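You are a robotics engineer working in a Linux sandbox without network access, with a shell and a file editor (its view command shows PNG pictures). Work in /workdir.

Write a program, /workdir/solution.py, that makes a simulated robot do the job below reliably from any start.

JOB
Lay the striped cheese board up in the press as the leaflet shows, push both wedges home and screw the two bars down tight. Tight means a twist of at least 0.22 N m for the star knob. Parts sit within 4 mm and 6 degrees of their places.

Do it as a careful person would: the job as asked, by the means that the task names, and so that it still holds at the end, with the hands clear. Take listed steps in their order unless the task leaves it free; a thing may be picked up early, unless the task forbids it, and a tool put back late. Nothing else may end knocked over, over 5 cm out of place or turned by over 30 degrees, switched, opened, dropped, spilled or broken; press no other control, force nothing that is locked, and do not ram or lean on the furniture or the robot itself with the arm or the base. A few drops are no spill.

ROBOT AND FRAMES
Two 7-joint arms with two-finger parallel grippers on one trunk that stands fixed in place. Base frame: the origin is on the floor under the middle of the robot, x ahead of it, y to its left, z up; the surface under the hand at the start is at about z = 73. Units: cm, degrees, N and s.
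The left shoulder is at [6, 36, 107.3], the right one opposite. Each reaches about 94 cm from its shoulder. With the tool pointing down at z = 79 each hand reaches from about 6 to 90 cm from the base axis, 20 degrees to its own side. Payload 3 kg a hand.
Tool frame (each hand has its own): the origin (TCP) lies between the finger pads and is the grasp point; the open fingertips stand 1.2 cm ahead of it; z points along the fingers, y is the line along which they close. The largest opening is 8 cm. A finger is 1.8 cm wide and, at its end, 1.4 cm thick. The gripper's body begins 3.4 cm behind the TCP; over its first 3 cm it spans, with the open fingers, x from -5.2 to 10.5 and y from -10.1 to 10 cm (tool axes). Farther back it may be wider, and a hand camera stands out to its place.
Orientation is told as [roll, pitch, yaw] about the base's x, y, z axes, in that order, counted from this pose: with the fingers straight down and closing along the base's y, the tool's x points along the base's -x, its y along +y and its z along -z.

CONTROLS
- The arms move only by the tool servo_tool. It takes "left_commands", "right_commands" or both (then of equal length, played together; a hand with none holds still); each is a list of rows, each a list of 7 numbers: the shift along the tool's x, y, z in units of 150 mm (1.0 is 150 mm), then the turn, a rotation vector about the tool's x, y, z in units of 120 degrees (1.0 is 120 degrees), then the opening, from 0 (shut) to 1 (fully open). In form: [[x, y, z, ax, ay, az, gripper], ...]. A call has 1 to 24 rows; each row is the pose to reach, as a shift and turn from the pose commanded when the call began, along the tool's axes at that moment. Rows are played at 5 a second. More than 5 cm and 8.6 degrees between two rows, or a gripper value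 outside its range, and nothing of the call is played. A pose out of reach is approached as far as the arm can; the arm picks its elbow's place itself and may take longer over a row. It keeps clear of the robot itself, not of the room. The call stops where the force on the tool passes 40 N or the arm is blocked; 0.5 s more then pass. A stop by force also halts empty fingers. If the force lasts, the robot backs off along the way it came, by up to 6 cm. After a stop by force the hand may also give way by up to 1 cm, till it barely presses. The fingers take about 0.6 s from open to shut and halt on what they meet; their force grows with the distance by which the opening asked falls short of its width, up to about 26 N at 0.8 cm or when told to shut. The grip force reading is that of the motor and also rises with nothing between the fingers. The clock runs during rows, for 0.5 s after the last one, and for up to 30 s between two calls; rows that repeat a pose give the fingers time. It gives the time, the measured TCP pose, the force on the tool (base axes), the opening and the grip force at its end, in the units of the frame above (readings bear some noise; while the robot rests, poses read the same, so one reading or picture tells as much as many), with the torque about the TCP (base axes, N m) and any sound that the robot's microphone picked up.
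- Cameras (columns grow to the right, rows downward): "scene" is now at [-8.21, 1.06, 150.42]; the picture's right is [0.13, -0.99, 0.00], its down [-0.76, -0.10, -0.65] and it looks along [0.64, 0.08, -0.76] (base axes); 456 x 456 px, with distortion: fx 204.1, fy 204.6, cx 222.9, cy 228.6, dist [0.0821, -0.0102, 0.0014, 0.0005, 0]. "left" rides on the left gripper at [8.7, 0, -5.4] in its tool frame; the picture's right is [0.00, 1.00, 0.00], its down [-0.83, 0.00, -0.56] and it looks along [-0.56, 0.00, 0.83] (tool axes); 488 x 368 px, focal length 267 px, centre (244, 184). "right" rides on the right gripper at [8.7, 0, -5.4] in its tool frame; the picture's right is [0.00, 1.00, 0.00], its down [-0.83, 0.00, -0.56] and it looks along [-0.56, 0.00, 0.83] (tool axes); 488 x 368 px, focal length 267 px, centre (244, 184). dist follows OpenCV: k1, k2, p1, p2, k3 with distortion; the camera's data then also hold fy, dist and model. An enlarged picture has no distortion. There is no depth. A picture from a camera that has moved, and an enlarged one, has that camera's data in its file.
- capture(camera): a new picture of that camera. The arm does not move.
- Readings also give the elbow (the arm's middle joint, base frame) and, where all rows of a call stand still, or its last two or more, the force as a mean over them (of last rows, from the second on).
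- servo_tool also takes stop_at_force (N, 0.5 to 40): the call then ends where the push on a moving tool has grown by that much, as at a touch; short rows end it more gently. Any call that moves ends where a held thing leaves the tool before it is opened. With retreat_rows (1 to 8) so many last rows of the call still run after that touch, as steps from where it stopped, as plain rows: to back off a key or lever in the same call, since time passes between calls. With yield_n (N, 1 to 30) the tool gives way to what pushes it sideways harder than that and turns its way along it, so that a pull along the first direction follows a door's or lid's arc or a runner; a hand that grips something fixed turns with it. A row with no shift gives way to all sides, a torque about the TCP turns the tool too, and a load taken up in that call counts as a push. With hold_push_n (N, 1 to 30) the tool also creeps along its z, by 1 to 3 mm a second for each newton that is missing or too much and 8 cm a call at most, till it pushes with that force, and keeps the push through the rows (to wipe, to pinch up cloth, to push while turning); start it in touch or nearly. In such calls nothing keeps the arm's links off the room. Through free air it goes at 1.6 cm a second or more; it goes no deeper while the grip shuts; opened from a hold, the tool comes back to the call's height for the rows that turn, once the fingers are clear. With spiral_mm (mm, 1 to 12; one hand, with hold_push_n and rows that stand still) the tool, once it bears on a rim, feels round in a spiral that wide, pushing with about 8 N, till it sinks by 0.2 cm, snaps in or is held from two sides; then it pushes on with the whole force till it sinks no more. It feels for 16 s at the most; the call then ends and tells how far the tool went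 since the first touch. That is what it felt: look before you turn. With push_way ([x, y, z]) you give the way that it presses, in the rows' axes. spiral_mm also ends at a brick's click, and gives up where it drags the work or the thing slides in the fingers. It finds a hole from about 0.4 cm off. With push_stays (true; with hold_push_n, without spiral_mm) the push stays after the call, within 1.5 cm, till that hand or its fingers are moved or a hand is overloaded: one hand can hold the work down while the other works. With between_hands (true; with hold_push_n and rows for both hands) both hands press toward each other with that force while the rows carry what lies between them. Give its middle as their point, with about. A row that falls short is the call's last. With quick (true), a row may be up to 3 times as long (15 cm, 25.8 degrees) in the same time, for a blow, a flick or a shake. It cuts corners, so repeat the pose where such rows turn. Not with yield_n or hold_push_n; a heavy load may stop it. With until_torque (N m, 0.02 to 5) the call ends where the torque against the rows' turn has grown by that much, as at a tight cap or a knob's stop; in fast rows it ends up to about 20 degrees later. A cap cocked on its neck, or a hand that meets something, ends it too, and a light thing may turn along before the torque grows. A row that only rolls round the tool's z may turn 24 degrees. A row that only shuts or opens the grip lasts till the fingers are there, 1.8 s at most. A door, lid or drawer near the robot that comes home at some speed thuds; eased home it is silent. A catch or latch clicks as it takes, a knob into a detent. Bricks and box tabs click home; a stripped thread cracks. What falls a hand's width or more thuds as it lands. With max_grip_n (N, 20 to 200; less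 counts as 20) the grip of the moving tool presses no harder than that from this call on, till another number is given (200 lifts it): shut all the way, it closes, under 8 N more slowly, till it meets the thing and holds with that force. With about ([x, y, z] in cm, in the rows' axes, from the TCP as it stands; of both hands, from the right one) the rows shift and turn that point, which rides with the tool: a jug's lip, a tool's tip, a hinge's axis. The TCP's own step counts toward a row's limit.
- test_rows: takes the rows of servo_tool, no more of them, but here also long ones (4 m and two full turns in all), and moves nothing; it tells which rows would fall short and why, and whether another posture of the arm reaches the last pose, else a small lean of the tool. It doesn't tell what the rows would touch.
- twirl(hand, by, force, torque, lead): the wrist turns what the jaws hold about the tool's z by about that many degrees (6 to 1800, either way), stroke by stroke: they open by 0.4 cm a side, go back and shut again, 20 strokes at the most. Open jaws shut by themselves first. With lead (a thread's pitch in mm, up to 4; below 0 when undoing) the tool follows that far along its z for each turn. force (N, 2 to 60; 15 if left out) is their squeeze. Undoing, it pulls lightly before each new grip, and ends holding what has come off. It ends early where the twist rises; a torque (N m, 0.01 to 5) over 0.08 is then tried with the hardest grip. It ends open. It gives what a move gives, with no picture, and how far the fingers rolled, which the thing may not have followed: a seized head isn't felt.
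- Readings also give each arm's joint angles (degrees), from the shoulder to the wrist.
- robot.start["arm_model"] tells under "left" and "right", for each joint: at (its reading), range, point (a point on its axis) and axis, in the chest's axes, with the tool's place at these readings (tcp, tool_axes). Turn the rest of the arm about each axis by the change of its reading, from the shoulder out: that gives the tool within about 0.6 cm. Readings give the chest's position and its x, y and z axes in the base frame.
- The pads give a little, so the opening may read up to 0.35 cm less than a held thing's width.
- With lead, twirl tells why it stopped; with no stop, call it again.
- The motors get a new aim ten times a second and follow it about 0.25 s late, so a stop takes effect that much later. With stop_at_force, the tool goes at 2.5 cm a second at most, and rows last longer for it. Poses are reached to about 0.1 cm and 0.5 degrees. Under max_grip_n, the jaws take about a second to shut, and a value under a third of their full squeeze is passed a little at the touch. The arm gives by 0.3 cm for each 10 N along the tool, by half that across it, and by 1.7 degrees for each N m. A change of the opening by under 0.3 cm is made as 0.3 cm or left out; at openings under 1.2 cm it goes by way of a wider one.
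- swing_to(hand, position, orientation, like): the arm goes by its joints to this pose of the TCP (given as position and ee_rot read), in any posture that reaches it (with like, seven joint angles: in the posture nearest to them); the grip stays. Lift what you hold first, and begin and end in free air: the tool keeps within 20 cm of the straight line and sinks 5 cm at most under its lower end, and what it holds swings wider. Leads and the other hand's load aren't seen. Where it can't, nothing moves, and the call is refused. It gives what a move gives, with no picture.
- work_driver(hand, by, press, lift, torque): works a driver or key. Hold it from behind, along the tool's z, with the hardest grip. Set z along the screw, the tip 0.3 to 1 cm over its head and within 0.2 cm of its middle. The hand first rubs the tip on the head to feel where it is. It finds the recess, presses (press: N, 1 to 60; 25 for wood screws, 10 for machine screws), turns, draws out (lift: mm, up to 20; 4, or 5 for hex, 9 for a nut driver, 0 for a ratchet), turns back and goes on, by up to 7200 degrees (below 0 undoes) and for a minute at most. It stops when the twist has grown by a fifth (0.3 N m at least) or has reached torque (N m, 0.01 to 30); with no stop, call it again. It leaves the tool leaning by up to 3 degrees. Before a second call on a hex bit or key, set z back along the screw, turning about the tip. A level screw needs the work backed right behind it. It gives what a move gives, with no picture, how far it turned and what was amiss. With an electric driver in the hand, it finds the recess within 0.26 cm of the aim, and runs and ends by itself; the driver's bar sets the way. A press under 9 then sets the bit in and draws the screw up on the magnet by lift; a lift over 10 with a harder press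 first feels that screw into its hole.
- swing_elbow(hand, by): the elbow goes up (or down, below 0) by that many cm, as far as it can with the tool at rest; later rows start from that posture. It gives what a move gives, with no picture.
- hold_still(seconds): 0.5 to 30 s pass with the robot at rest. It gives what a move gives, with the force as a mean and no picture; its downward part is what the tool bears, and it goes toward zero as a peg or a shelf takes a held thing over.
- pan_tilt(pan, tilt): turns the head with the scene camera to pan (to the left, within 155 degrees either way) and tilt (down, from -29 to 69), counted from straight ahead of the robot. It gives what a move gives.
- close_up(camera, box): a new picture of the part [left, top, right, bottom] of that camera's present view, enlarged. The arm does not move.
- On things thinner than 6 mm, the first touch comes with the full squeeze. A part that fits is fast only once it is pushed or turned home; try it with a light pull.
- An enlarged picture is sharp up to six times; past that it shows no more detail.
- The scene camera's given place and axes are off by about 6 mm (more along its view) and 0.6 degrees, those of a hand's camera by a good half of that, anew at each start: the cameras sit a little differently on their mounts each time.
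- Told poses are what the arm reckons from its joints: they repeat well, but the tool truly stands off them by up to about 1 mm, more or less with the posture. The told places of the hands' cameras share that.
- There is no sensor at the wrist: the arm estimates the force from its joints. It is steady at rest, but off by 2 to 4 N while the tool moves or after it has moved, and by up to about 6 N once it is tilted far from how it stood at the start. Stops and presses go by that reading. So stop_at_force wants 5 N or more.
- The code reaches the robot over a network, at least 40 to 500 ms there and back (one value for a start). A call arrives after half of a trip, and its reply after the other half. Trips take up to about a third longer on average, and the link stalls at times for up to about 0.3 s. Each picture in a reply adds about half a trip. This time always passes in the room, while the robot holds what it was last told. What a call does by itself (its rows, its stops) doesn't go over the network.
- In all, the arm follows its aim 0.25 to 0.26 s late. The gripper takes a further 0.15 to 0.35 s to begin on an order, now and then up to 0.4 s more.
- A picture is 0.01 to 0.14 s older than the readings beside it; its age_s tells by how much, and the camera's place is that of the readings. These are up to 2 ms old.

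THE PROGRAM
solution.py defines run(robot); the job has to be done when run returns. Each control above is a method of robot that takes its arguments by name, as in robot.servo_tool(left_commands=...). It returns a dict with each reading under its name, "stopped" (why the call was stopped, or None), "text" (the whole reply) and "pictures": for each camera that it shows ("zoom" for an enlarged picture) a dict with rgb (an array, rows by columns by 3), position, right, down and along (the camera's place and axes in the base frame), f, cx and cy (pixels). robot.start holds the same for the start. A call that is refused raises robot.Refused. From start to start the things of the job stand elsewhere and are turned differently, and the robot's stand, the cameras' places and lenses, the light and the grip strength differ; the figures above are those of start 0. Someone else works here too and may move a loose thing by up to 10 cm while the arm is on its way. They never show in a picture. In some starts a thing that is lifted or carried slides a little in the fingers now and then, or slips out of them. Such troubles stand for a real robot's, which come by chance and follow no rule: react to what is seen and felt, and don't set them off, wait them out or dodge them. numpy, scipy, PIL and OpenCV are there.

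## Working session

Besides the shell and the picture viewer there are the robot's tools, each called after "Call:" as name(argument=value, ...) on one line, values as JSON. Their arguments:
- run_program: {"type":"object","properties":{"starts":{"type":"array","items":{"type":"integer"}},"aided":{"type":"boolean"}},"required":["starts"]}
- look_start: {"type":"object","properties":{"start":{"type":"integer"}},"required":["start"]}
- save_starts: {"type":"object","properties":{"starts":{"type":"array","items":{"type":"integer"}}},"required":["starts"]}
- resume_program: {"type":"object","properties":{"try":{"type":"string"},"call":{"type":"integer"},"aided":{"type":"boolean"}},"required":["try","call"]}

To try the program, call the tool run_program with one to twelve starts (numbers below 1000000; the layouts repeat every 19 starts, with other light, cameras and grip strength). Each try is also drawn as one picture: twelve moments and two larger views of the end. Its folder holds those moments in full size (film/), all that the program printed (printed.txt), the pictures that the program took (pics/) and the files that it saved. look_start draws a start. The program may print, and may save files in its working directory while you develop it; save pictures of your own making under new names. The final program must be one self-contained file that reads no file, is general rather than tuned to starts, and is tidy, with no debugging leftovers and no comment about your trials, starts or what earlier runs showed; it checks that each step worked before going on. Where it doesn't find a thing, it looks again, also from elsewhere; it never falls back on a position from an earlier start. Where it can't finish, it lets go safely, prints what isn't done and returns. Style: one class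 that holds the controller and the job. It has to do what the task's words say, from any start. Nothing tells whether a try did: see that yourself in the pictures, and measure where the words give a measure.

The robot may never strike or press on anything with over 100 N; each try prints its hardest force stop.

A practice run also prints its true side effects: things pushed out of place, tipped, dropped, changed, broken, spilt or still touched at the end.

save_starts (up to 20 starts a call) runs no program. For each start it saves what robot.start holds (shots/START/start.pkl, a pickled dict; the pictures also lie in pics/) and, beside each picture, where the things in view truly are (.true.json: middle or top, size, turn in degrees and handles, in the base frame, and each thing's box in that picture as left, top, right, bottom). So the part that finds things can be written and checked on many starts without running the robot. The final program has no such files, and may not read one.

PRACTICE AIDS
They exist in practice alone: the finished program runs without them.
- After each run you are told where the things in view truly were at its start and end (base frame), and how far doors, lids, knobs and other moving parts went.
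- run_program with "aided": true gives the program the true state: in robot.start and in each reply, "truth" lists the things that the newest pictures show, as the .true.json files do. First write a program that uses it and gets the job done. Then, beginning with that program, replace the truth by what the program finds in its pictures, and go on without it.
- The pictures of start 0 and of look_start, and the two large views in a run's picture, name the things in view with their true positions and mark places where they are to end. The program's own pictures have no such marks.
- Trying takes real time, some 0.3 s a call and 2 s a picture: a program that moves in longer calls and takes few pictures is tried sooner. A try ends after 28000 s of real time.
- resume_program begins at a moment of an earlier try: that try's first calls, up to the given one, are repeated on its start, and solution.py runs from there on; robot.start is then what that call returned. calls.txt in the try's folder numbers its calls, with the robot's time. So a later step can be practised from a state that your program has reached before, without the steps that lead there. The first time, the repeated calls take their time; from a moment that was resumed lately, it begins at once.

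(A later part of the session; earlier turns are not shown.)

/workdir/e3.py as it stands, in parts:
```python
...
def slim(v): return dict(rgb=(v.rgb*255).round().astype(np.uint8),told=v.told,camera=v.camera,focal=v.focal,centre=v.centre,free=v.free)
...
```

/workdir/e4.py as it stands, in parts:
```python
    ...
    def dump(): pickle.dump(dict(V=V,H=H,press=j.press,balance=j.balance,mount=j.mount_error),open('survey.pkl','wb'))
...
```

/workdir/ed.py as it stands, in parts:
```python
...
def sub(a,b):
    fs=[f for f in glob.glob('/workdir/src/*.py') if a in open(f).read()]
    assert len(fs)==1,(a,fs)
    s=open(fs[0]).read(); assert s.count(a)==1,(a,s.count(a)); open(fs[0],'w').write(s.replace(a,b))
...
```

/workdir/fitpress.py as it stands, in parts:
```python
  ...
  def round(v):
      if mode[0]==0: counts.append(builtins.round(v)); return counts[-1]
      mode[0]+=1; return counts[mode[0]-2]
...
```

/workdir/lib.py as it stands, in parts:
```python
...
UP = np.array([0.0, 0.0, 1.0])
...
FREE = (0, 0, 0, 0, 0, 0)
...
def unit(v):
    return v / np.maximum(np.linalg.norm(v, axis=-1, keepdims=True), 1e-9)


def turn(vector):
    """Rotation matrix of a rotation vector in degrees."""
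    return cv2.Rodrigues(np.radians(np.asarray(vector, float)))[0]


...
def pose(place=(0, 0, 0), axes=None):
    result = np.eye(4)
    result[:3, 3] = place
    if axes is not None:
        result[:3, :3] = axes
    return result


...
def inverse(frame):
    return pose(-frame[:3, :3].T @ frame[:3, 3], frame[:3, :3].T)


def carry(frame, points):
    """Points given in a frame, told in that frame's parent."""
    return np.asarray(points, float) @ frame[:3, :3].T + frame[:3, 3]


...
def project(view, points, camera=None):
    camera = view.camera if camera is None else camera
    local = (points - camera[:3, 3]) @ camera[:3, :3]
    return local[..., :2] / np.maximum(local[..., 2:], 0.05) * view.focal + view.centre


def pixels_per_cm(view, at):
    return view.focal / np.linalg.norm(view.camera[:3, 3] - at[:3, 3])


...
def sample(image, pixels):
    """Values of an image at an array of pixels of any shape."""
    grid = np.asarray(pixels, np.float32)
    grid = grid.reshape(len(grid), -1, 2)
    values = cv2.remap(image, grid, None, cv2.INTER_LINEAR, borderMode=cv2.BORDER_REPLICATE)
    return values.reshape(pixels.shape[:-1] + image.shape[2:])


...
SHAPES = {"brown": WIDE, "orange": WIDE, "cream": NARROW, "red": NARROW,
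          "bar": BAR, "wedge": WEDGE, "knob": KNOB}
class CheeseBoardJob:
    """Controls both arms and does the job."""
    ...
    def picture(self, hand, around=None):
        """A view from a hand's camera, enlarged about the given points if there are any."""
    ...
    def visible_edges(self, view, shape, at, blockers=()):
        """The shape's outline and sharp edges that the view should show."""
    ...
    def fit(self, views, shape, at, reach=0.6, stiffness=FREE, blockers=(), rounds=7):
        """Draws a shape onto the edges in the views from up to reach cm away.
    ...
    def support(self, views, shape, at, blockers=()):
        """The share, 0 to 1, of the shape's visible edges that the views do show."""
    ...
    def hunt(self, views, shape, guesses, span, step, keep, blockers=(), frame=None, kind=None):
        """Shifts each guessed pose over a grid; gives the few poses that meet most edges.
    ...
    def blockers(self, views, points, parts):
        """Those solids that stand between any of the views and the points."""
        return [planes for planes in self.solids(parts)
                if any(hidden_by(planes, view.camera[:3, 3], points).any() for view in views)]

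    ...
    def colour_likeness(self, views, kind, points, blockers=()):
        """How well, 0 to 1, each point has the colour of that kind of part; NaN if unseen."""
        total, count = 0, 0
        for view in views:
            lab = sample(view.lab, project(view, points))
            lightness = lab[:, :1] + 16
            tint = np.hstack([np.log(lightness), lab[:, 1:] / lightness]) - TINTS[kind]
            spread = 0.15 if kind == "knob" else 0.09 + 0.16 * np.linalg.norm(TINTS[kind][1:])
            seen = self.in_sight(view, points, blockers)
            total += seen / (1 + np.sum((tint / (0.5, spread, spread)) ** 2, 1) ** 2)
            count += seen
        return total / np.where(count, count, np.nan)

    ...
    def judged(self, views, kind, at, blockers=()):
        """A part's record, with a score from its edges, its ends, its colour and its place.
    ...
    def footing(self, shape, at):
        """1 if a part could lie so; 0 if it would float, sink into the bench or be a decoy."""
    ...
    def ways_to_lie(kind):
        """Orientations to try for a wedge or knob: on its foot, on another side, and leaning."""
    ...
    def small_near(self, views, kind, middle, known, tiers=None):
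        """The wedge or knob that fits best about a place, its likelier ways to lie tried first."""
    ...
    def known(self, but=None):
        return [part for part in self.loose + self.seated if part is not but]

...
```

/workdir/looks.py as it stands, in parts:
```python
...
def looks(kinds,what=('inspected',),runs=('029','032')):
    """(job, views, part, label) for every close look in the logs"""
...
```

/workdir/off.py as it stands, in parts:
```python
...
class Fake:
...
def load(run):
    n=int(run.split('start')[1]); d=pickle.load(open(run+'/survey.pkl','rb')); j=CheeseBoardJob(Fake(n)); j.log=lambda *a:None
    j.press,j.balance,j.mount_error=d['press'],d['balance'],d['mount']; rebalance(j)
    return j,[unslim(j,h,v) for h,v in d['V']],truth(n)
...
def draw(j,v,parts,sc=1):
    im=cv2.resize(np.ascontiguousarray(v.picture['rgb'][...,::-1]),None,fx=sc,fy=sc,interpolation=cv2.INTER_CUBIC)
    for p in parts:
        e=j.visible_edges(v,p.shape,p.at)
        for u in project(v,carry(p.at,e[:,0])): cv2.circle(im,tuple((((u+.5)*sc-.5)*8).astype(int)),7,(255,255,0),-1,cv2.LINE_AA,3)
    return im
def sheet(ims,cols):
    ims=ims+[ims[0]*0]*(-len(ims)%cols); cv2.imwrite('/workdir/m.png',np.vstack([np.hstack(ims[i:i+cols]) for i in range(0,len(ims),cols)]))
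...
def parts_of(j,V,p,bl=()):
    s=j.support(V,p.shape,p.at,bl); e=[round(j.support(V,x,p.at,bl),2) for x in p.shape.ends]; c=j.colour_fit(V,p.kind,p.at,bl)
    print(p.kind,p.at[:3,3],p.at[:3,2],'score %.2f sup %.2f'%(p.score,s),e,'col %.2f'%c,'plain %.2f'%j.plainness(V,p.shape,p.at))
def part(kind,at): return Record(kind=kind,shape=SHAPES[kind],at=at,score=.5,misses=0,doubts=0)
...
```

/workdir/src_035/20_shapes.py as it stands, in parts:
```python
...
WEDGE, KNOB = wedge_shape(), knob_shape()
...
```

View /workdir/m.png

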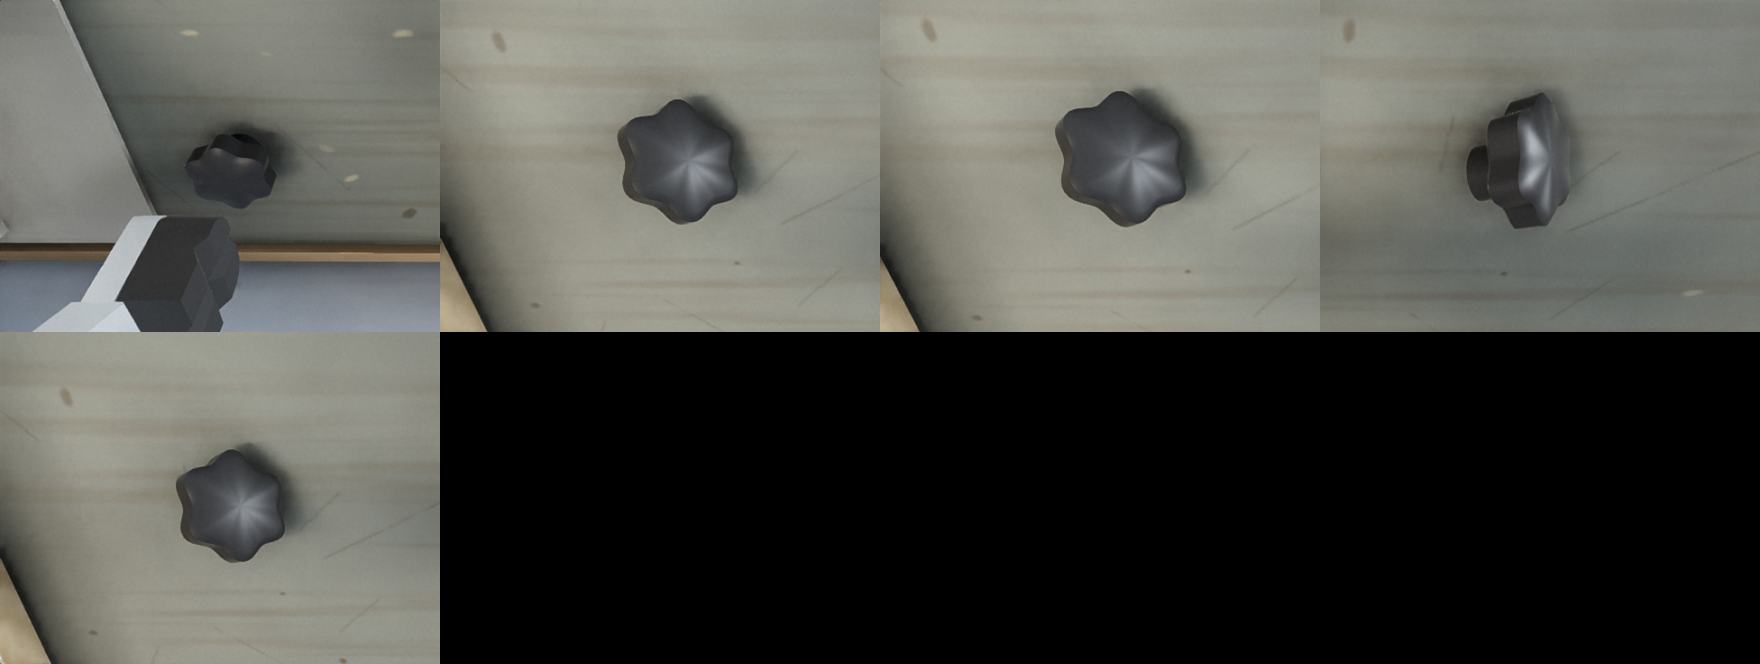

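```bash
cd /workdir && sed -n '/^def knob/,/^[A-Z]/p' src/20_shapes.py; grep -n "KNOB" src/20_shapes.py; cat > t95.py <<'E'
from looks import *
ims=[]
for j,V,p,lab in looks(('knob',),runs=('035_start144',)):
    t=float(lab.split()[1])
    if t not in (2470,2507,2607): continue
    bl=j.blockers(V,carry(p.at,p.shape.skin),j.known(p))
    best=max((j.judged(V,'knob',j.fit(V,KNOB,pose((63.46,30.07,75.57),turn(UP*(yaw+180))@turn((51,0,0))@turn(UP*lobe)),.4)) for yaw in range(20,44,4) for lobe in (0,30)),key=lambda q:q.score)
    for q in (p,best):
        parts_of(j,V,q); print([round(j.support([v],KNOB,q.at),2) for v in V],[len(j.visible_edges(v,KNOB,q.at)) for v in V])
        for v in V:
            c=project(v,q.at[None,:3,3])[0].astype(int)*2; ims.append(cv2.copyMakeBorder(draw(j,v,[q],2),200,200,200,200,0)[c[1]+20:c[1]+380,c[0]+20:c[0]+380])
sheet(ims[:4]+ims[-4:],4)
E
python3 t95.py
```

```text
def knob_shape():
    """The knob stands on its hub, with a lobe along x."""
    star = circle(1, 36) * (1.8 + 0.185 * np.cos(np.arange(36) * np.pi / 3))[:, None]
    head = prism(star, 0.08, 0.98, spacing=2)
    head.solids = prism(circle(1.6, 12), 0.08, 0.98).solids
    head.edges = head.edges[np.abs(head.edges[:, 1, 2]) < 0.01]
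    knob = joined([head, prism(circle(0.9, 12), -1.15, 0.08)])
    rim_by_rim = np.argsort(knob.edges[:, 0, 2].round(2), kind="stable")
    knob.edges = np.vstack([knob.edges[rim_by_rim], bore(0.39, 0, -1.15)])
    twins = [spin(UP * yaw) for yaw in range(0, 360, 60)]
    stances = [spin(UP * yaw) @ spin((0, pitch, 0)) for pitch in range(0, 360, 90)
               for yaw in range(0, 360, 30 if pitch % 180 else 60)]
    look_alikes = [pose(), pose(1.06 * UP, turn((180, 0, 0)))]
    ups = [UP, -UP] + [turn(UP * yaw) @ turn((roll, 0, 0)) @ UP
                       for roll in (51, 72, 93) for yaw in range(0, 360, 30)]
    return part_shape(knob, (1.9, 1.78, 1.15), look_alikes, twins, stances, ups, 0, 1.5)


def hand_pieces(opening):
    """Corners, in the tool's frame, of the convex pieces of a hand: four of fingers, then more."""
    def slabs(*layers):
        return np.vstack([corners((-x, low, z), (x, high, z)) for x, low, high, z in layers])

    pad = opening / 2
    finger = [slabs((0.9, pad, pad + 1.4, FINGERTIP), (0.9, pad, pad + 1.4, -0.6)),
              slabs((1, pad + 0.6, pad + 1.4, -0.6), (1.1, pad + 0.6, pad + 2.55, -2.6),
                    (1.1, pad + 0.6, pad + 2.55, -3.4))]
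    return finger + [piece * (1, -1, 1) for piece in finger] + [
        slabs((1.6, -9.2, 9.2, -3.4), (2.2, -10.2, 10.2, -4.6), (3, -10.4, 10.4, -10.5)),
        corners((-5.4, -2, -8.5), (-2, 2, -4.3)),
        np.array([(x, y, z) for y in (-2.2, 2.2) for x, z in (
            (3, -9), (7.4, -6), (9.7, -4.7), (11.4, -7.2), (11.4, -9), (3, -13))]),
        prism(circle(4.9, 8), -17, -10.5).points, prism(circle(8, 8), -31, -17).points]


@functools.lru_cache(None)
def hand_shape(opening):
    pieces = hand_pieces(opening)
    return Record(solids=[(piece, planes_of(piece)) for piece in pieces],
                  fingers=np.vstack(pieces[:4]), body=np.vstack(pieces[4:7]))


QUARTER_TURNS = [pose(axes=axes) for axes in Rotation.create_group("O").as_matrix().round()]
117:WEDGE, KNOB = wedge_shape(), knob_shape()
119:          "bar": BAR, "wedge": WEDGE, "knob": KNOB}
knob [63.47 30.24 75.32] [-0.32  0.23  0.92] score 0.30 sup 0.49 [] col 0.76 plain 0.71
[np.float64(0.61), np.float64(0.37)] [45, 56]
knob [63.42 30.09 75.63] [-0.39  0.66  0.64] score 0.46 sup 0.71 [] col 0.68 plain 0.65
[np.float64(0.73), np.float64(0.65)] [51, 63]
knob [63.34 30.41 75.49] [-0.27  0.1   0.96] score 0.30 sup 0.49 [] col 0.74 plain 0.73
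[np.float64(0.61), np.float64(0.35)] [50, 54]
knob [63.41 30.1  75.63] [-0.39  0.66  0.64] score 0.47 sup 0.72 [] col 0.66 plain 0.65
[np.float64(0.72), np.float64(0.67)] [51, 62]
knob [63.46 30.07 75.57] [-0.41  0.68  0.61] score 0.44 sup 0.67 [] col 0.66 plain 0.66
[np.float64(0.68), np.float64(0.62)] [51, 63]
knob [63.44 30.09 75.57] [-0.39  0.66  0.64] score 0.45 sup 0.70 [] col 0.68 plain 0.64
[np.float64(0.7), np.float64(0.66)] [51, 62]
```

View /workdir/m.png

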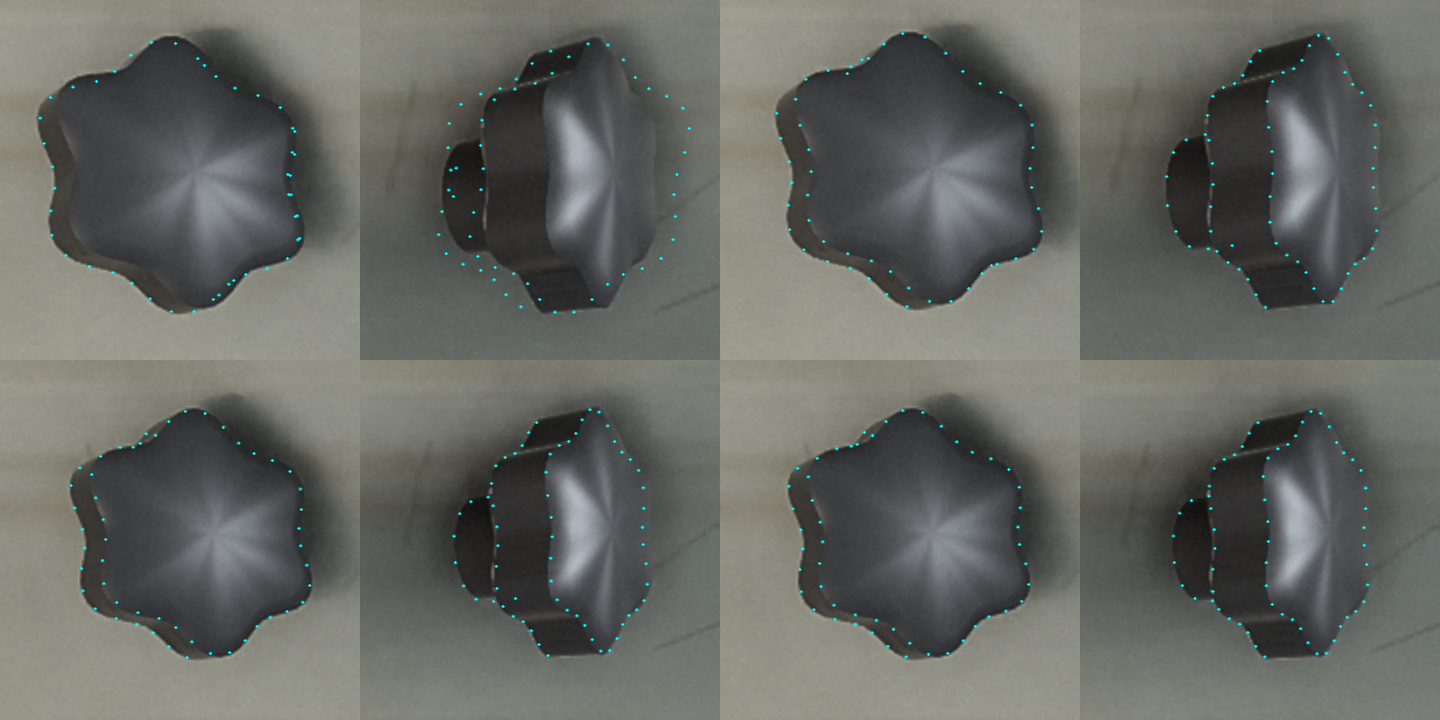

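```bash
cd /workdir && cat > t96.py <<'E'
from looks import *
ims=[];k=0;R=[]
for j,V,p,lab in looks(('knob','wedge'),runs=('028','029','032','033','035')):
    bl=j.blockers(V,carry(p.at,p.shape.skin),j.known(p))
    at=j.fit(V,p.shape,p.at,.3,FREE,bl); s=j.support(V,p.shape,at,bl)
    R.append((lab,p.kind,at,p.score,s))
    if p.score<.53 and not('124' in lab and float(lab.split()[1])>1170):
        v=V[0]; c=np.clip(project(v,at[None,:3,3])[0].astype(int),0,(487,367)); im=cv2.copyMakeBorder(np.ascontiguousarray(v.picture['rgb'][...,::-1]),110,110,110,110,0)[c[1]:c[1]+220,c[0]:c[0]+220]
        im=cv2.resize(im,(130,130),interpolation=cv2.INTER_AREA); cv2.putText(im,'%d %s%.2f %.2f'%(len(R)-1,p.kind[0],p.score,s),(1,12),0,.42,(0,255,255)); ims.append(im)
pickle.dump(R,open('small.pkl','wb')); sheet(ims,11); print(len(R),len(ims))
E
python3 t96.py
```

```text
889 53
```

View /workdir/m.png

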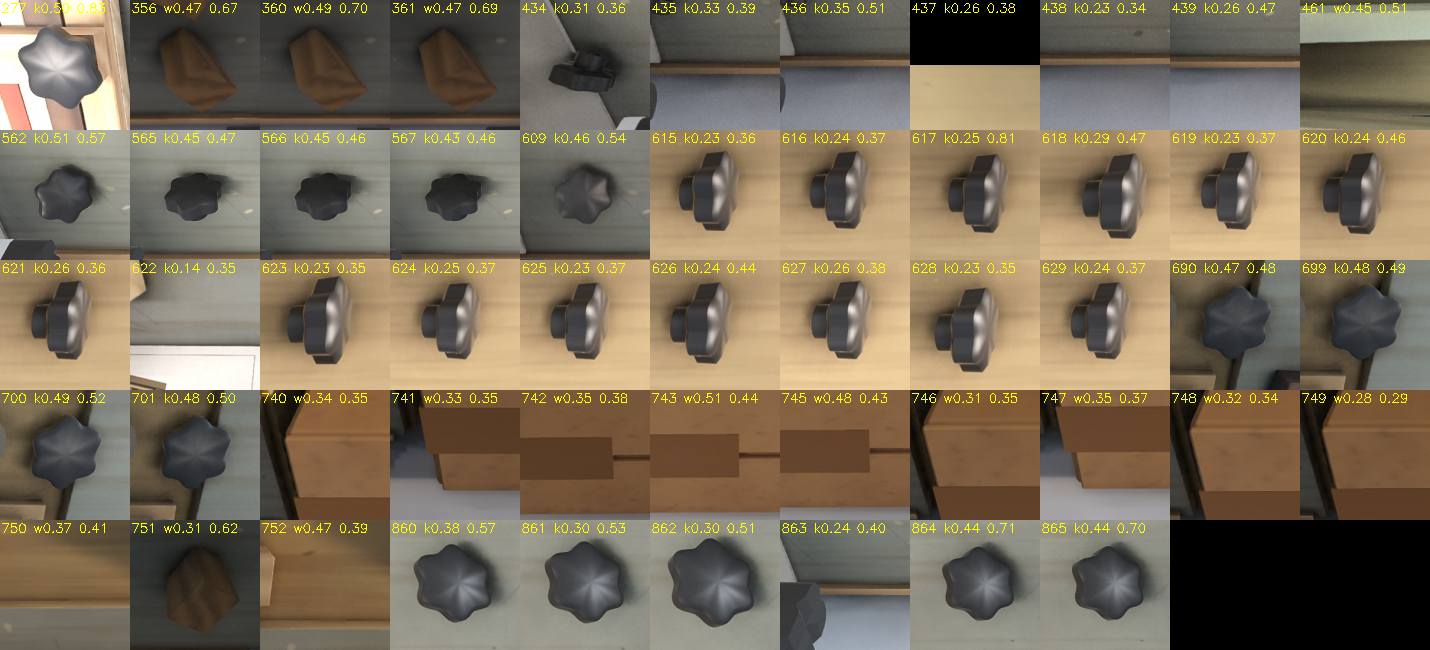

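```bash
cd /workdir && cat > t97.py <<'E'
from looks import *
# dataset: trues (all low ones + every 6th), phantoms (logged + forced: wrong kind / random place)
PH={435,436,437,438,439,461,622,740,741,742,743,745,746,747,748,749,750,752,863}
BAD=set(range(615,630))-{617,622}|{434,860,861,862}
out=[]; rng=np.random.default_rng(int(sys.argv[1])); slim=lambda V:[Record(**{k:(None if k in('picture','grain') else np.float16(x) if k=='lab' else x) for k,x in vars(v).items()}) for v in V]
for i,(j,V,p,lab) in enumerate(looks(('knob','wedge'),runs=('028','029','032','033','035'))):
    if i%2!=int(sys.argv[1]) or i in BAD: continue
    ph=i in PH or '035_start124' in lab and p.at[0,3]<60
    if '035_start124' in lab and float(lab.split()[1])>1500: continue
    if not(ph or p.score<.62 or i%14<2): continue
    bl=j.blockers(V,carry(p.at,p.shape.skin),j.known(p)); at=j.fit(V,p.shape,p.at,.3,FREE,bl); items=[(not ph,p.kind,at,bl)]
    if not ph and i%14<2:
        for kind in ('knob','wedge'):
            q=j.small_near(V,kind,at[:3,3]+(rng.uniform(-2,2),rng.choice([-6.5,6.5]),0),j.known(p))
            if np.linalg.norm((q.at-at)[:3,3])>3.5 and all(np.linalg.norm((q.at-o.at)[:3,3])>3 for o in j.known(p) if o.kind==kind):
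                items.append((False,kind,q.at,j.blockers(V,carry(q.at,q.shape.skin),j.known(p))))
    out.append((i,lab,[vars(v) for v in slim(V)],items))
pickle.dump(out,open('ds%s.pkl'%sys.argv[1],'wb')); print(len(out))
E
time (python3 t97.py 0 & python3 t97.py 1; wait)
cat > t98.py <<'E'
from off import *
D=pickle.load(open('ds0.pkl','rb'))+pickle.load(open('ds1.pkl','rb')); j=CheeseBoardJob(Fake(0))
def sup(views,shape,at,bl,norm,orient,sil):
    S=[np.zeros(4)];W=[np.ones(4)]
    for view in views:
        edges=j.visible_edges(view,shape,at,bl)
        if not len(edges): continue
        slack=max(1.3,.11*pixels_per_cm(view,at)); reach,stride=2*slack,int(1.45*slack)
        start, middle, end = (project(view, carry(at, edges[:, 0] + k * edges[:, 1])) for k in (-1, 0, 1))
        across = unit(end - start)[:, ::-1] * (1, -1)
        offsets = np.arange(-round(2 * reach) - 2 - stride, round(2 * reach) + 3 + stride) / 2
        grid = (middle[:, None, None] + across[:, None, None] * offsets[:, None, None] + (end - start)[:, None, None] * np.linspace(-0.35, 0.35, 4)[:, None])
        patch=sample(view.lab, grid); profile = patch.sum(2) / 4
        steps = np.linalg.norm(profile[:, 2 * stride:] - profile[:, :-2 * stride], axis=2)
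        if norm: steps=steps/np.clip((profile[...,0].mean(1,keepdims=True)+16)/norm,.4,1)
        before, peak, after = steps[:, :-2], steps[:, 1:-1], steps[:, 2:]
        offsets = offsets[stride + 1:-stride - 1]
        strength = (peak >= after) * (peak > before) * peak ** 2 / (peak ** 2 + 4.0 * stride)
        best = np.arange(len(edges)), np.argmax(strength * np.exp(-1.2 * (offsets / reach) ** 2), 1)
        off=offsets[best[1]]; s=strength[best]*np.exp(-(off/slack)**2)
        if orient:
            c=middle+across*off[:,None]; d=[np.sum((sample(view.lab,c+w*stride/2)-sample(view.lab,c-w*stride/2))**2,1) for w in (across,unit(end-start))]
            s=s*(d[0]/(d[0]+orient*d[1]+1e-6))
        eye = carry(inverse(at), view.camera[:3, 3]); f=[np.sum(edges[:,k]*(eye-edges[:,0]),1)>0 for k in(2,3)]
        S.append(s); W.append(np.where(f[0]!=f[1],1,sil))
    return np.average(np.concatenate(S),weights=np.concatenate(W))
VAR=[(0,0,1),(60,0,1),(75,0,1),(60,1,1),(60,2,1),(60,0,.4),(60,1,.4),(75,1,.4),(75,2,.4)]
R=[]
for i,lab,V,items in D:
    V=[Record(**dict(v,lab=np.float32(v['lab']))) for v in V]
    for true,kind,at,bl in items: R.append((true,kind,i,[sup(V,SHAPES[kind],at,bl,*v) for v in VAR]))
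for kind in('knob','wedge'):
  for k,v in enumerate(VAR):
    T=sorted((r[3][k],r[2]) for r in R if r[0] and r[1]==kind); P=sorted((r[3][k],r[2]) for r in R if not r[0] and r[1]==kind)[::-1]
    print(kind,v,'T',' '.join('%.2f(%d)'%t for t in T[:4]),'%.2f %.2f'%(T[9][0],T[len(T)//2][0]),'| P',' '.join('%.2f(%d)'%t for t in P[:3]),'%.2f'%P[len(P)//2][0],len(T),len(P))
E
python3 t98.py
```

```text
Traceback (most recent call last):
  File "/workdir/t97.py", line 14, in <module>
    q=j.small_near(V,kind,at[:3,3]+(rng.uniform(-2,2),rng.choice([-6.5,6.5]),0),j.known(p))
  File "/workdir/lib.py", line 1087, in small_near
    guesses = self.hunt(views, shape, guesses, span, step, keep, blockers, kind=kind)
  File "/workdir/lib.py", line 687, in hunt
    tints = np.nan_to_num(tints, nan=0.5).reshape(len(core), -1).mean(0)
            ~~~~~~~~~~~~~~~~~~~~~~~~~~~~~~~~~~~~~^^^^^^^^^^^^^^^
ValueError: cannot reshape array of size 1 into shape (11,newaxis)
Traceback (most recent call last):
  File "/workdir/t97.py", line 14, in <module>
    q=j.small_near(V,kind,at[:3,3]+(rng.uniform(-2,2),rng.choice([-6.5,6.5]),0),j.known(p))
  File "/workdir/lib.py", line 1087, in small_near
    guesses = self.hunt(views, shape, guesses, span, step, keep, blockers, kind=kind)
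  File "/workdir/lib.py", line 687, in hunt
    tints = np.nan_to_num(tints, nan=0.5).reshape(len(core), -1).mean(0)
            ~~~~~~~~~~~~~~~~~~~~~~~~~~~~~~~~~~~~~^^^^^^^^^^^^^^^
ValueError: cannot reshape array of size 1 into shape (11,newaxis)

real	0m0.607s
user	0m0.917s
sys	0m0.122s
Traceback (most recent call last):
  File "/workdir/t98.py", line 2, in <module>
    D=pickle.load(open('ds0.pkl','rb'))+pickle.load(open('ds1.pkl','rb')); j=CheeseBoardJob(Fake(0))
                  ~~~~^^^^^^^^^^^^^^^^
FileNotFoundError: [Errno 2] No such file or directory: 'ds0.pkl'
```

```bash
cd /workdir && cat ed.py | head -20; cat > p.py <<'E'
from ed import *
sub('''has the colour of that kind of part; NaN if unseen."""
        total, count = 0, 0''','''has the colour of that kind of part; NaN if unseen."""
        total, count = np.zeros((2, len(points)))''')
E
python3 p.py; sed -i 's/ or i in BAD: continue/ or i in BAD or not V: continue/' t97.py; time (python3 t97.py 0 & python3 t97.py 1; wait); python3 t98.py
```

```text
import glob
def sub(a,b):
    fs=[f for f in glob.glob('/workdir/src/*.py') if a in open(f).read()]
    assert len(fs)==1,(a,fs)
    s=open(fs[0]).read(); assert s.count(a)==1,(a,s.count(a)); open(fs[0],'w').write(s.replace(a,b))
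def redef(name,text):
    """replace a function or method (with its decorator) by text"""
    import re
    for f in glob.glob('/workdir/src/*.py'):
        s=open(f).read(); m=re.search(r'^( *)(@.*\n *)?def %s\('%name,s,re.M)
        if m:
            ind=len(m.group(1)); e=re.compile(r'\n+(?= {0,%d}\S)'%ind).search(s,m.end())
            end=e.start() if e else len(s.rstrip())
            open(f,'w').write(s[:m.start()]+text.strip('\n')+s[end:] if text else s[:m.start()].rstrip('\n')+s[end:]); return
    assert 0,name
100
108
knob (0, 0, 1) T 0.32(392) 0.46(566) 0.46(565) 0.47(567) 0.57 0.75 | P 0.74(197) 0.73(350) 0.73(182) 0.27 151 101
knob (60, 0, 1) T 0.34(392) 0.49(566) 0.50(565) 0.51(567) 0.61 0.81 | P 0.79(182) 0.74(197) 0.73(350) 0.29 151 101
knob (75, 0, 1) T 0.36(392) 0.51(566) 0.51(565) 0.52(567) 0.63 0.83 | P 0.81(182) 0.74(197) 0.73(350) 0.31 151 101
knob (60, 1, 1) T 0.28(392) 0.42(566) 0.42(567) 0.43(565) 0.56 0.77 | P 0.75(182) 0.69(350) 0.66(197) 0.25 151 101
knob (60, 2, 1) T 0.25(392) 0.38(566) 0.38(567) 0.39(565) 0.53 0.75 | P 0.73(182) 0.67(350) 0.64(197) 0.23 151 101
knob (60, 0, 0.4) T 0.33(392) 0.46(566) 0.46(565) 0.47(567) 0.60 0.81 | P 0.78(182) 0.69(197) 0.69(350) 0.26 151 101
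knob (60, 1, 0.4) T 0.27(392) 0.38(566) 0.39(567) 0.39(565) 0.55 0.77 | P 0.74(182) 0.64(350) 0.62(197) 0.23 151 101
knob (75, 1, 0.4) T 0.29(392) 0.39(566) 0.40(567) 0.41(565) 0.57 0.79 | P 0.75(182) 0.64(350) 0.62(197) 0.24 151 101
knob (75, 2, 0.4) T 0.26(392) 0.35(566) 0.36(567) 0.37(565) 0.54 0.77 | P 0.73(182) 0.61(350) 0.61(197) 0.23 151 101
wedge (0, 0, 1) T 0.53(460) 0.62(751) 0.67(356) 0.69(361) 0.76 0.81 | P 0.68(574) 0.66(253) 0.60(393) 0.27 28 116
wedge (60, 0, 1) T 0.54(460) 0.77(813) 0.78(356) 0.79(751) 0.83 0.85 | P 0.69(574) 0.68(253) 0.60(393) 0.28 28 116
wedge (75, 0, 1) T 0.56(460) 0.80(813) 0.81(356) 0.82(751) 0.85 0.87 | P 0.70(574) 0.69(253) 0.61(393) 0.30 28 116
wedge (60, 1, 1) T 0.52(460) 0.74(813) 0.75(751) 0.75(356) 0.81 0.82 | P 0.66(574) 0.64(253) 0.57(533) 0.25 28 116
wedge (60, 2, 1) T 0.51(460) 0.72(751) 0.72(813) 0.73(356) 0.79 0.81 | P 0.65(574) 0.63(253) 0.56(533) 0.24 28 116
wedge (60, 0, 0.4) T 0.53(460) 0.76(813) 0.80(738) 0.82(462) 0.83 0.86 | P 0.67(574) 0.66(253) 0.61(393) 0.27 28 116
wedge (60, 1, 0.4) T 0.51(460) 0.74(813) 0.78(738) 0.79(462) 0.81 0.84 | P 0.64(574) 0.63(253) 0.55(393) 0.24 28 116
wedge (75, 1, 0.4) T 0.52(460) 0.77(813) 0.81(462) 0.81(738) 0.84 0.86 | P 0.65(574) 0.64(253) 0.56(393) 0.25 28 116
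wedge (75, 2, 0.4) T 0.51(460) 0.75(813) 0.78(462) 0.79(738) 0.82 0.84 | P 0.63(574) 0.63(253) 0.53(393) 0.23 28 116
real	2m19.735s
user	4m31.322s
sys	0m3.212s
```

```bash
cd /workdir && cat > t99.py <<'E'
exec(open('t98.py').read().split('VAR=')[0])
ims=[]
for i,lab,V,items in sorted(D,key=lambda d:d[0]):
    V=[Record(**dict(v,lab=np.float32(v['lab']))) for v in V]
    for true,kind,at,bl in items:
        s=sup(V,SHAPES[kind],at,bl,60,0,1)
        if (true and s<.6 and i not in(566,567,699,700)) or (not true and s>.52):
            print(i,lab,true,kind,at[:3,3],at[:3,2],round(s,2))
            for v in V:
                v.picture=dict(rgb=np.uint8(255*cv2.cvtColor(v.lab,cv2.COLOR_Lab2RGB))); c=np.clip(project(v,at[None,:3,3])[0].astype(int),0,(487,367))
                im=cv2.copyMakeBorder(draw(j,v,[part(kind,at)]),100,100,100,100,0)[c[1]:c[1]+200,c[0]:c[0]+200].copy(); cv2.putText(im,'%d %s %.2f'%(i,'TP'[not true],s),(1,12),0,.45,(0,255,255)); ims.append(im)
sheet(ims,8)
E
python3 t99.py
```

```text
182 029_start31 1242 inspected knob False knob [91.   37.44 75.29] [-0.  0.  1.] 0.79
197 029_start31 2216 inspected knob False knob [71.92 10.15 82.9 ] [-0.   -0.8   0.61] 0.74
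253 029_start51 1956 inspected knob False wedge [ 74.37 -11.44  83.51] [-0.18  0.02  0.98] 0.68
266 029_start52 1393 inspected knob False knob [ 47.65 -18.02  74.34] [-0.85 -0.   -0.53] 0.6
336 032_start104 795 inspected wedge False wedge [ 83.03 -39.94  75.98] [ 0.99 -0.16  0.  ] 0.55
350 032_start104 1994 inspected knob False knob [58.79 10.15 84.34] [ 0.05  0.76 -0.65] 0.73
350 032_start104 1994 inspected knob False wedge [57.27 13.37 83.15] [ 0.25 -0.18 -0.95] 0.52
351 032_start104 2050 inspected knob False knob [60.72  0.58 83.8 ] [-0.   -0.78 -0.63] 0.57
392 032_start109 1777 inspected knob True knob [42.22  0.18 73.9 ] [-0.01 -0.1   0.99] 0.34
393 032_start109 1965 inspected knob False knob [71.5  11.22 82.89] [-0.    0.56  0.83] 0.57
393 032_start109 1965 inspected knob False wedge [74.33 14.31 82.96] [-0.13  0.03  0.99] 0.6
420 032_start110 2405 inspected knob False wedge [56.44  6.81 83.47] [-0.01  1.   -0.  ] 0.59
421 032_start110 2447 inspected knob False knob [55.23 -2.22 82.82] [-0.02  0.78  0.63] 0.65
436 032_start96 2541 inspected knob False knob [102.07  31.81  74.76] [ 0.63 -0.    0.78] 0.53
460 033_start114 164 inspected wedge True wedge [ 45.65 -14.34  75.05] [-0.2  -0.02  0.98] 0.54
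461 033_start114 172 inspected wedge False wedge [ 45.36 -15.49  74.85] [-0.08 -0.07  0.99] 0.53
490 033_start115 787 inspected wedge False knob [100.56 -30.87  76.21] [-0.6  -0.01 -0.8 ] 0.65
491 033_start115 799 inspected wedge False knob [ 99.7  -17.6   76.75] [-0.58 -0.   -0.82] 0.62
505 033_start115 1977 inspected knob False wedge [60.31  0.4  82.31] [-0.15  0.04  0.99] 0.53
533 033_start118 1282 inspected knob False wedge [82.63 42.4  75.6 ] [-0.94  0.19 -0.28] 0.58
565 033_start119 2127 inspected knob True knob [93.31 34.5  75.63] [-0.77  0.09  0.64] 0.5
574 033_start119 2566 inspected knob False wedge [70.36  0.17 82.2 ] [0.99 0.   0.17] 0.69
690 035_start121 169 inspected knob True knob [ 60.35 -40.08  75.29] [ 0.01  0.1  -0.99] 0.54
701 035_start121 1664 inspected knob True knob [ 60.37 -40.1   75.2 ] [ 0.01  0.1  -0.99] 0.57
827 035_start137 2149 inspected knob False wedge [56.59  2.91 82.1 ] [-0. -0.  1.] 0.59
869 035_start144 2878 inspected knob False knob [ 73.84 -46.97  75.61] [-0.76 -0.65 -0.  ] 0.67
```

View /workdir/m.png

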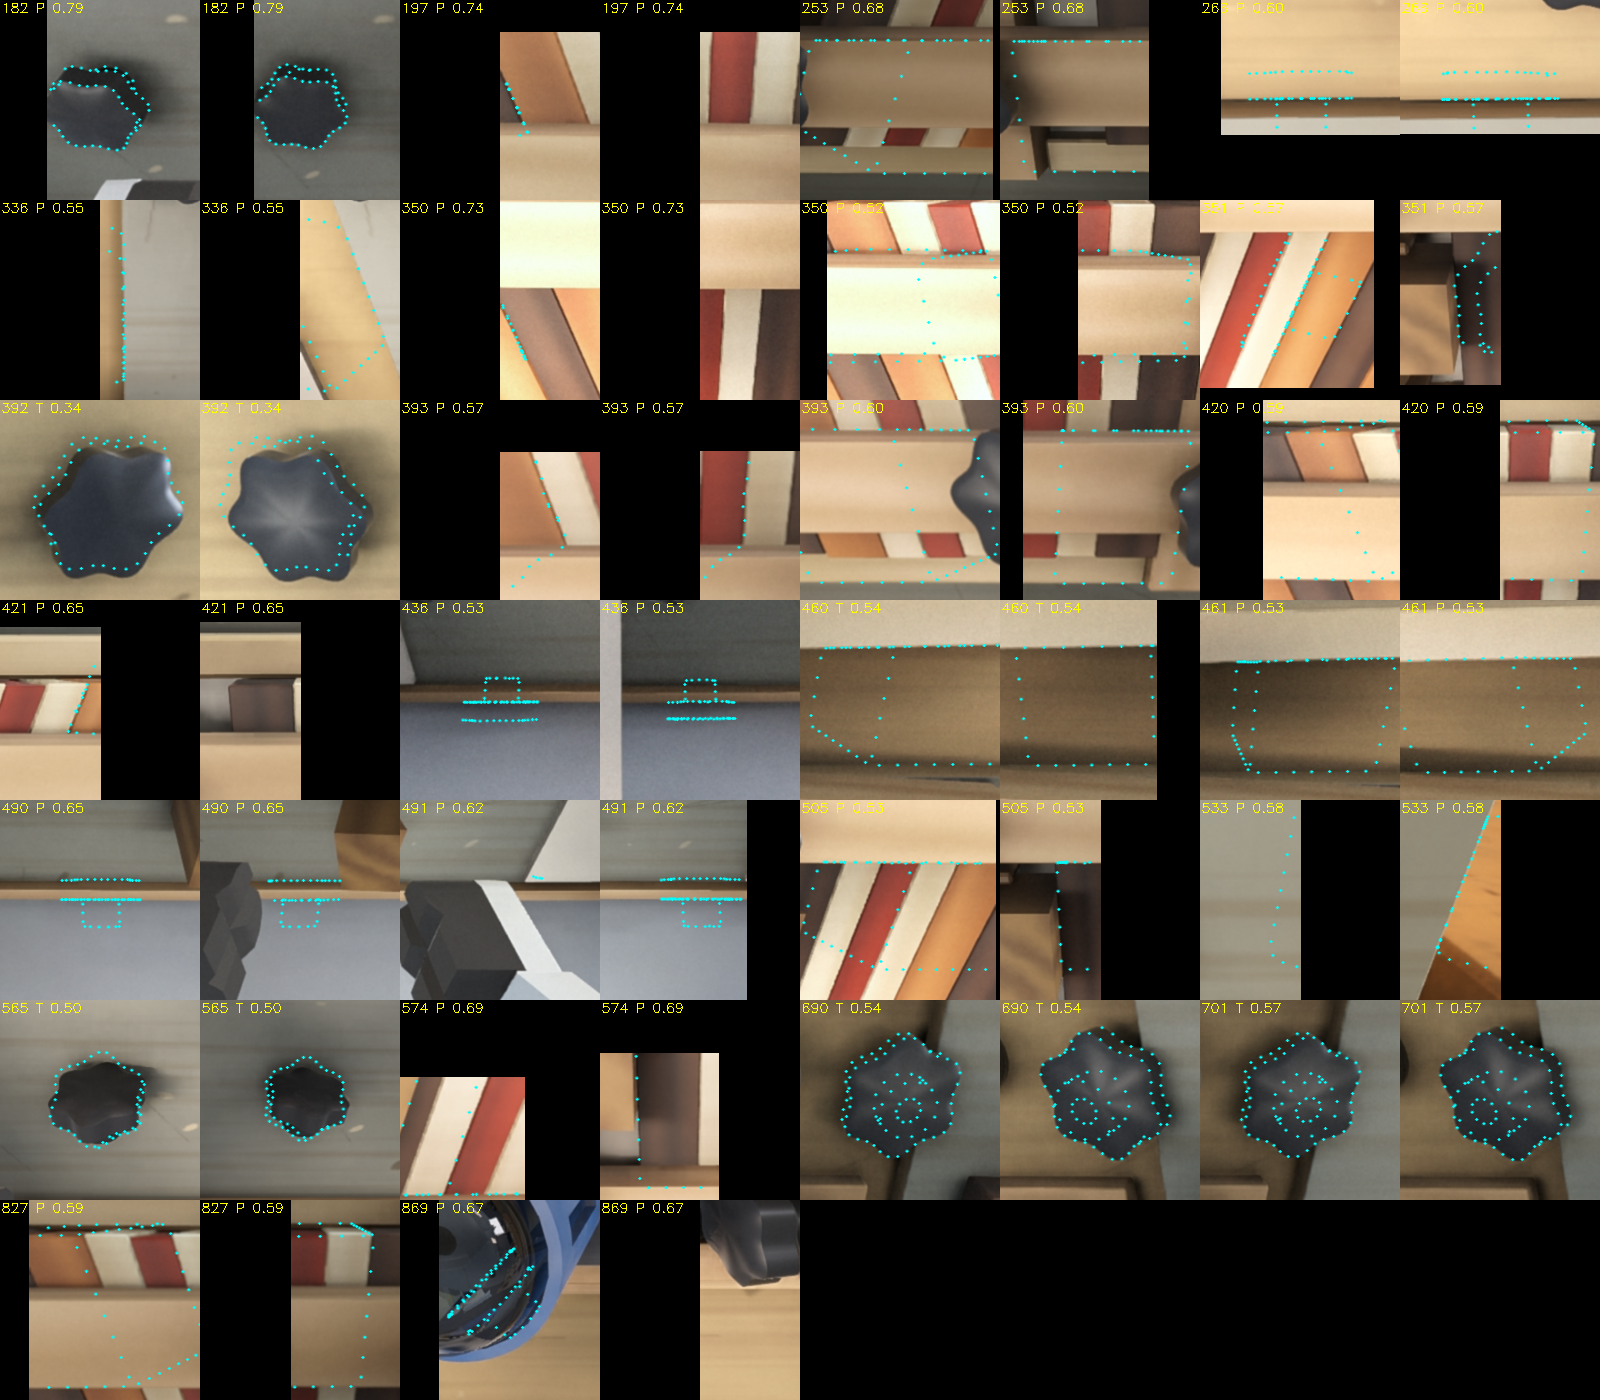

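```bash
cd /workdir && cat > t100.py <<'E'
from looks import *
for i,(j,V,p,lab) in enumerate(looks(('knob','wedge'),runs=('028','029','032','033','035'))):
    if i not in (434,562,565,609,690,861): continue
    print(i,lab,p.at[:3,3]); shape=KNOB; middle=p.at[:3,3]; bl=j.blockers(V,middle+shape.points,j.known(p))
    if i==690:
        a=j.ground[j.ground_tree.query(middle[:2],60)[1]]; print(np.sort(a[:,2])[:20],a.mean(0))
    for ways in j.ways_to_lie('knob'):
        G=[pose(middle,a) for a in ways]
        G=j.hunt(V,shape,G,(2,2,.8),.4,30,bl,kind='knob'); G=j.hunt(V,shape,G,(.9,.9,.45),.15,12,bl,kind='knob')
        F=[j.fit(V,shape,g,.5,FREE,bl) for g in G]; S=[j.support(V,shape,f,bl) for f in F]
        print('  raw',np.array([j.judged(V,'knob',g,bl).score for g in G]),'\n  fit',np.array(S),F[np.argmax(S)][:3,3],F[np.argmax(S)][:3,2],round(j.footing(shape,F[np.argmax(S)]),2))
E
python3 t100.py | sed 's/0\././g'
```

```text
434 032_start96 2223 inspected knob [92.04 28.4  75.41]
  raw [.24 .28 .24 .21 .19 .26] 
  fit [.32 .33 .3  .3  .29 .31] [91.67 28.87 75.64] [ .02 -.01  1.  ] 1.0
  raw [.23 .2  .23 .27 .22 .18] 
  fit [.26 .25 .26 .29 .26 .29] [93.   28.48 75.59] [-.15  .01 -.99] 1.0
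  raw [.43 .36 .31 .24 .29 .29 .23 .29 .26 .26 .31 .3 ] 
  fit [.49 .41 .38 .32 .35 .32 .35 .41 .3  .35 .37 .36] [92.13 28.72 75.7 ] [ .72 -.28  .63] 1.0
  raw [.23 .28 .28 .27 .28 .27 .29 .25 .24 .26 .15 .27] 
  fit [.3  .34 .33 .28 .34 .34 .34 .32 .32 .34 .26 .31] [92.27 28.9  74.95] [-.52  .19  .83] 1.0
562 033_start119 1989 inspected knob [93.89 33.99 75.52]
  raw [.3  .29 .29 .3  .27 .28] 
  fit [.33 .36 .35 .36 .36 .3 ] [92.69 34.65 75.65] [-.1   .02  .99] 1.0
  raw [.26 .28 .23 .24 .2  .21] 
  fit [.28 .28 .25 .24 .23 .28] [93.7  34.07 75.12] [ .09  .16 -.98] 1.0
  raw [.48 .48 .4  .39 .27 .34 .33 .28 .3  .19 .3  .26] 
  fit [.56 .56 .56 .55 .37 .37 .38 .34 .34 .34 .33 .3 ] [93.93 33.97 75.38] [-.67  .18  .72] 1.0
  raw [.46 .21 .42 .41 .36 .39 .44 .39 .24 .26 .31 .37] 
  fit [.51 .42 .52 .54 .53 .55 .51 .52 .31 .37 .4  .53] [93.78 33.83 75.3 ] [-.36  .46  .81] 1.0
565 033_start119 2127 inspected knob [93.25 34.51 75.58]
  raw [.36 .33 .37 .36 .3  .24] 
  fit [.41 .33 .39 .39 .44 .33] [92.99 34.41 75.4 ] [-.22  .24  .95] 1.0
  raw [.23 .23 .18 .19 .2  .23] 
  fit [.27 .31 .22 .26 .25 .24] [93.5  34.54 75.94] [-.08  .07 -.99] 1.0
  raw [.34 .34 .34 .34 .28 .37 .3  .37 .35 .34 .35 .29] 
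  fit [.43 .35 .4  .4  .32 .42 .31 .44 .42 .43 .41 .31] [92.94 34.3  75.72] [-.42  .51  .75] 1.0
  raw [.42 .39 .36 .37 .4  .35 .35 .34 .32 .32 .35 .3 ] 
  fit [.44 .47 .43 .45 .44 .37 .43 .47 .46 .42 .43 .35] [93.07 34.93 75.21] [-.19 -.35  .92] 1.0
609 033_start125 1540 inspected knob [93.44 33.79 75.32]
  raw [.21 .22 .2  .17 .22 .15] 
  fit [.36 .35 .34 .3  .34 .32] [93.09 33.93 74.58] [-.12 -.02  .99] .99
  raw [.23 .23 .25 .2  .14 .2 ] 
  fit [.29 .31 .29 .26 .27 .27] [93.02 33.89 76.5 ] [-.08 -.12 -.99] 1.0
  raw [.44 .45 .32 .3  .28 .26 .21 .31 .22 .24 .29 .13] 
  fit [.58 .58 .53 .35 .44 .34 .32 .55 .3  .29 .35 .24] [93.2  33.64 75.63] [-.64  .43  .64] 1.0
  raw [.3  .19 .15 .31 .31 .31 .32 .16 .32 .29 .19 .26] 
  fit [.53 .33 .33 .53 .53 .41 .53 .35 .53 .49 .34 .41] [93.39 33.73 75.3 ] [-.59  .13  .8 ] 1.0
690 035_start121 169 inspected knob [ 6.35 -4.08  75.29]
[72.97 72.98 72.98 74.06 74.06 74.06 74.06 74.06 74.06 74.06 74.06 74.06 74.06 74.06 74.06 74.06 74.06 74.06 74.06 74.06] [ 6.2  -4.19  74.13]
  raw [.31 .24 .12 .11 .25 .16] 
  fit [.72 .72 .31 .27 .42 .24] [ 6.36 -39.97  74.23] [-.01 -.1   .99] .52
  raw [.37 .32 .17 .17 .14 .12] 
  fit [.48 .48 .24 .23 .22 .23] [ 6.35 -4.08  75.29] [ .01  .1  -.99] 1.0
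  raw [.19 .13 .12 .23 .22 .22 .27 .08 .07 .19 .16 .23] 
  fit [.4  .3  .28 .49 .32 .36 .45 .39 .38 .32 .4  .29] [ 6.56 -4.02  74.59] [-.47  .26  .84] .63
  raw [.2  .23 .1  .23 .28 .13 .2  .13 .2  .26 .09 .15] 
  fit [.59 .58 .56 .72 .72 .58 .59 .72 .51 .53 .72 .72] [ 6.36 -39.97  74.23] [-.01 -.1   .99] .52
861 035_start144 2470 inspected knob [63.47 3.24 75.32]
  raw [.22 .27 .07 .07 .19 .17] 
  fit [.49 .49 .35 .32 .4  .28] [63.46 3.13 75.13] [-.25  .25  .94] .92
  raw [.23 .16 .1  .22 .21 .16] 
  fit [.27 .27 .28 .26 .26 .27] [63.34 3.69 74.55] [-.01 -.06 -1.  ] .72
  raw [.18 .26 .06 .22 .15 .19 .22 .05 .04 .22 .2  .07] 
  fit [.39 .44 .3  .35 .36 .47 .29 .25 .3  .47 .25 .34] [63.56 3.16 75.47] [-.59  .35  .73] 1.0
  raw [.29 .29 .13 .32 .11 .09 .02 .09 .09 .06 .09 .24] 
  fit [.54 .53 .33 .53 .33 .34 .31 .39 .37 .35 .38 .52] [63.5  3.11 75.25] [-.33  .33  .88] .97
```

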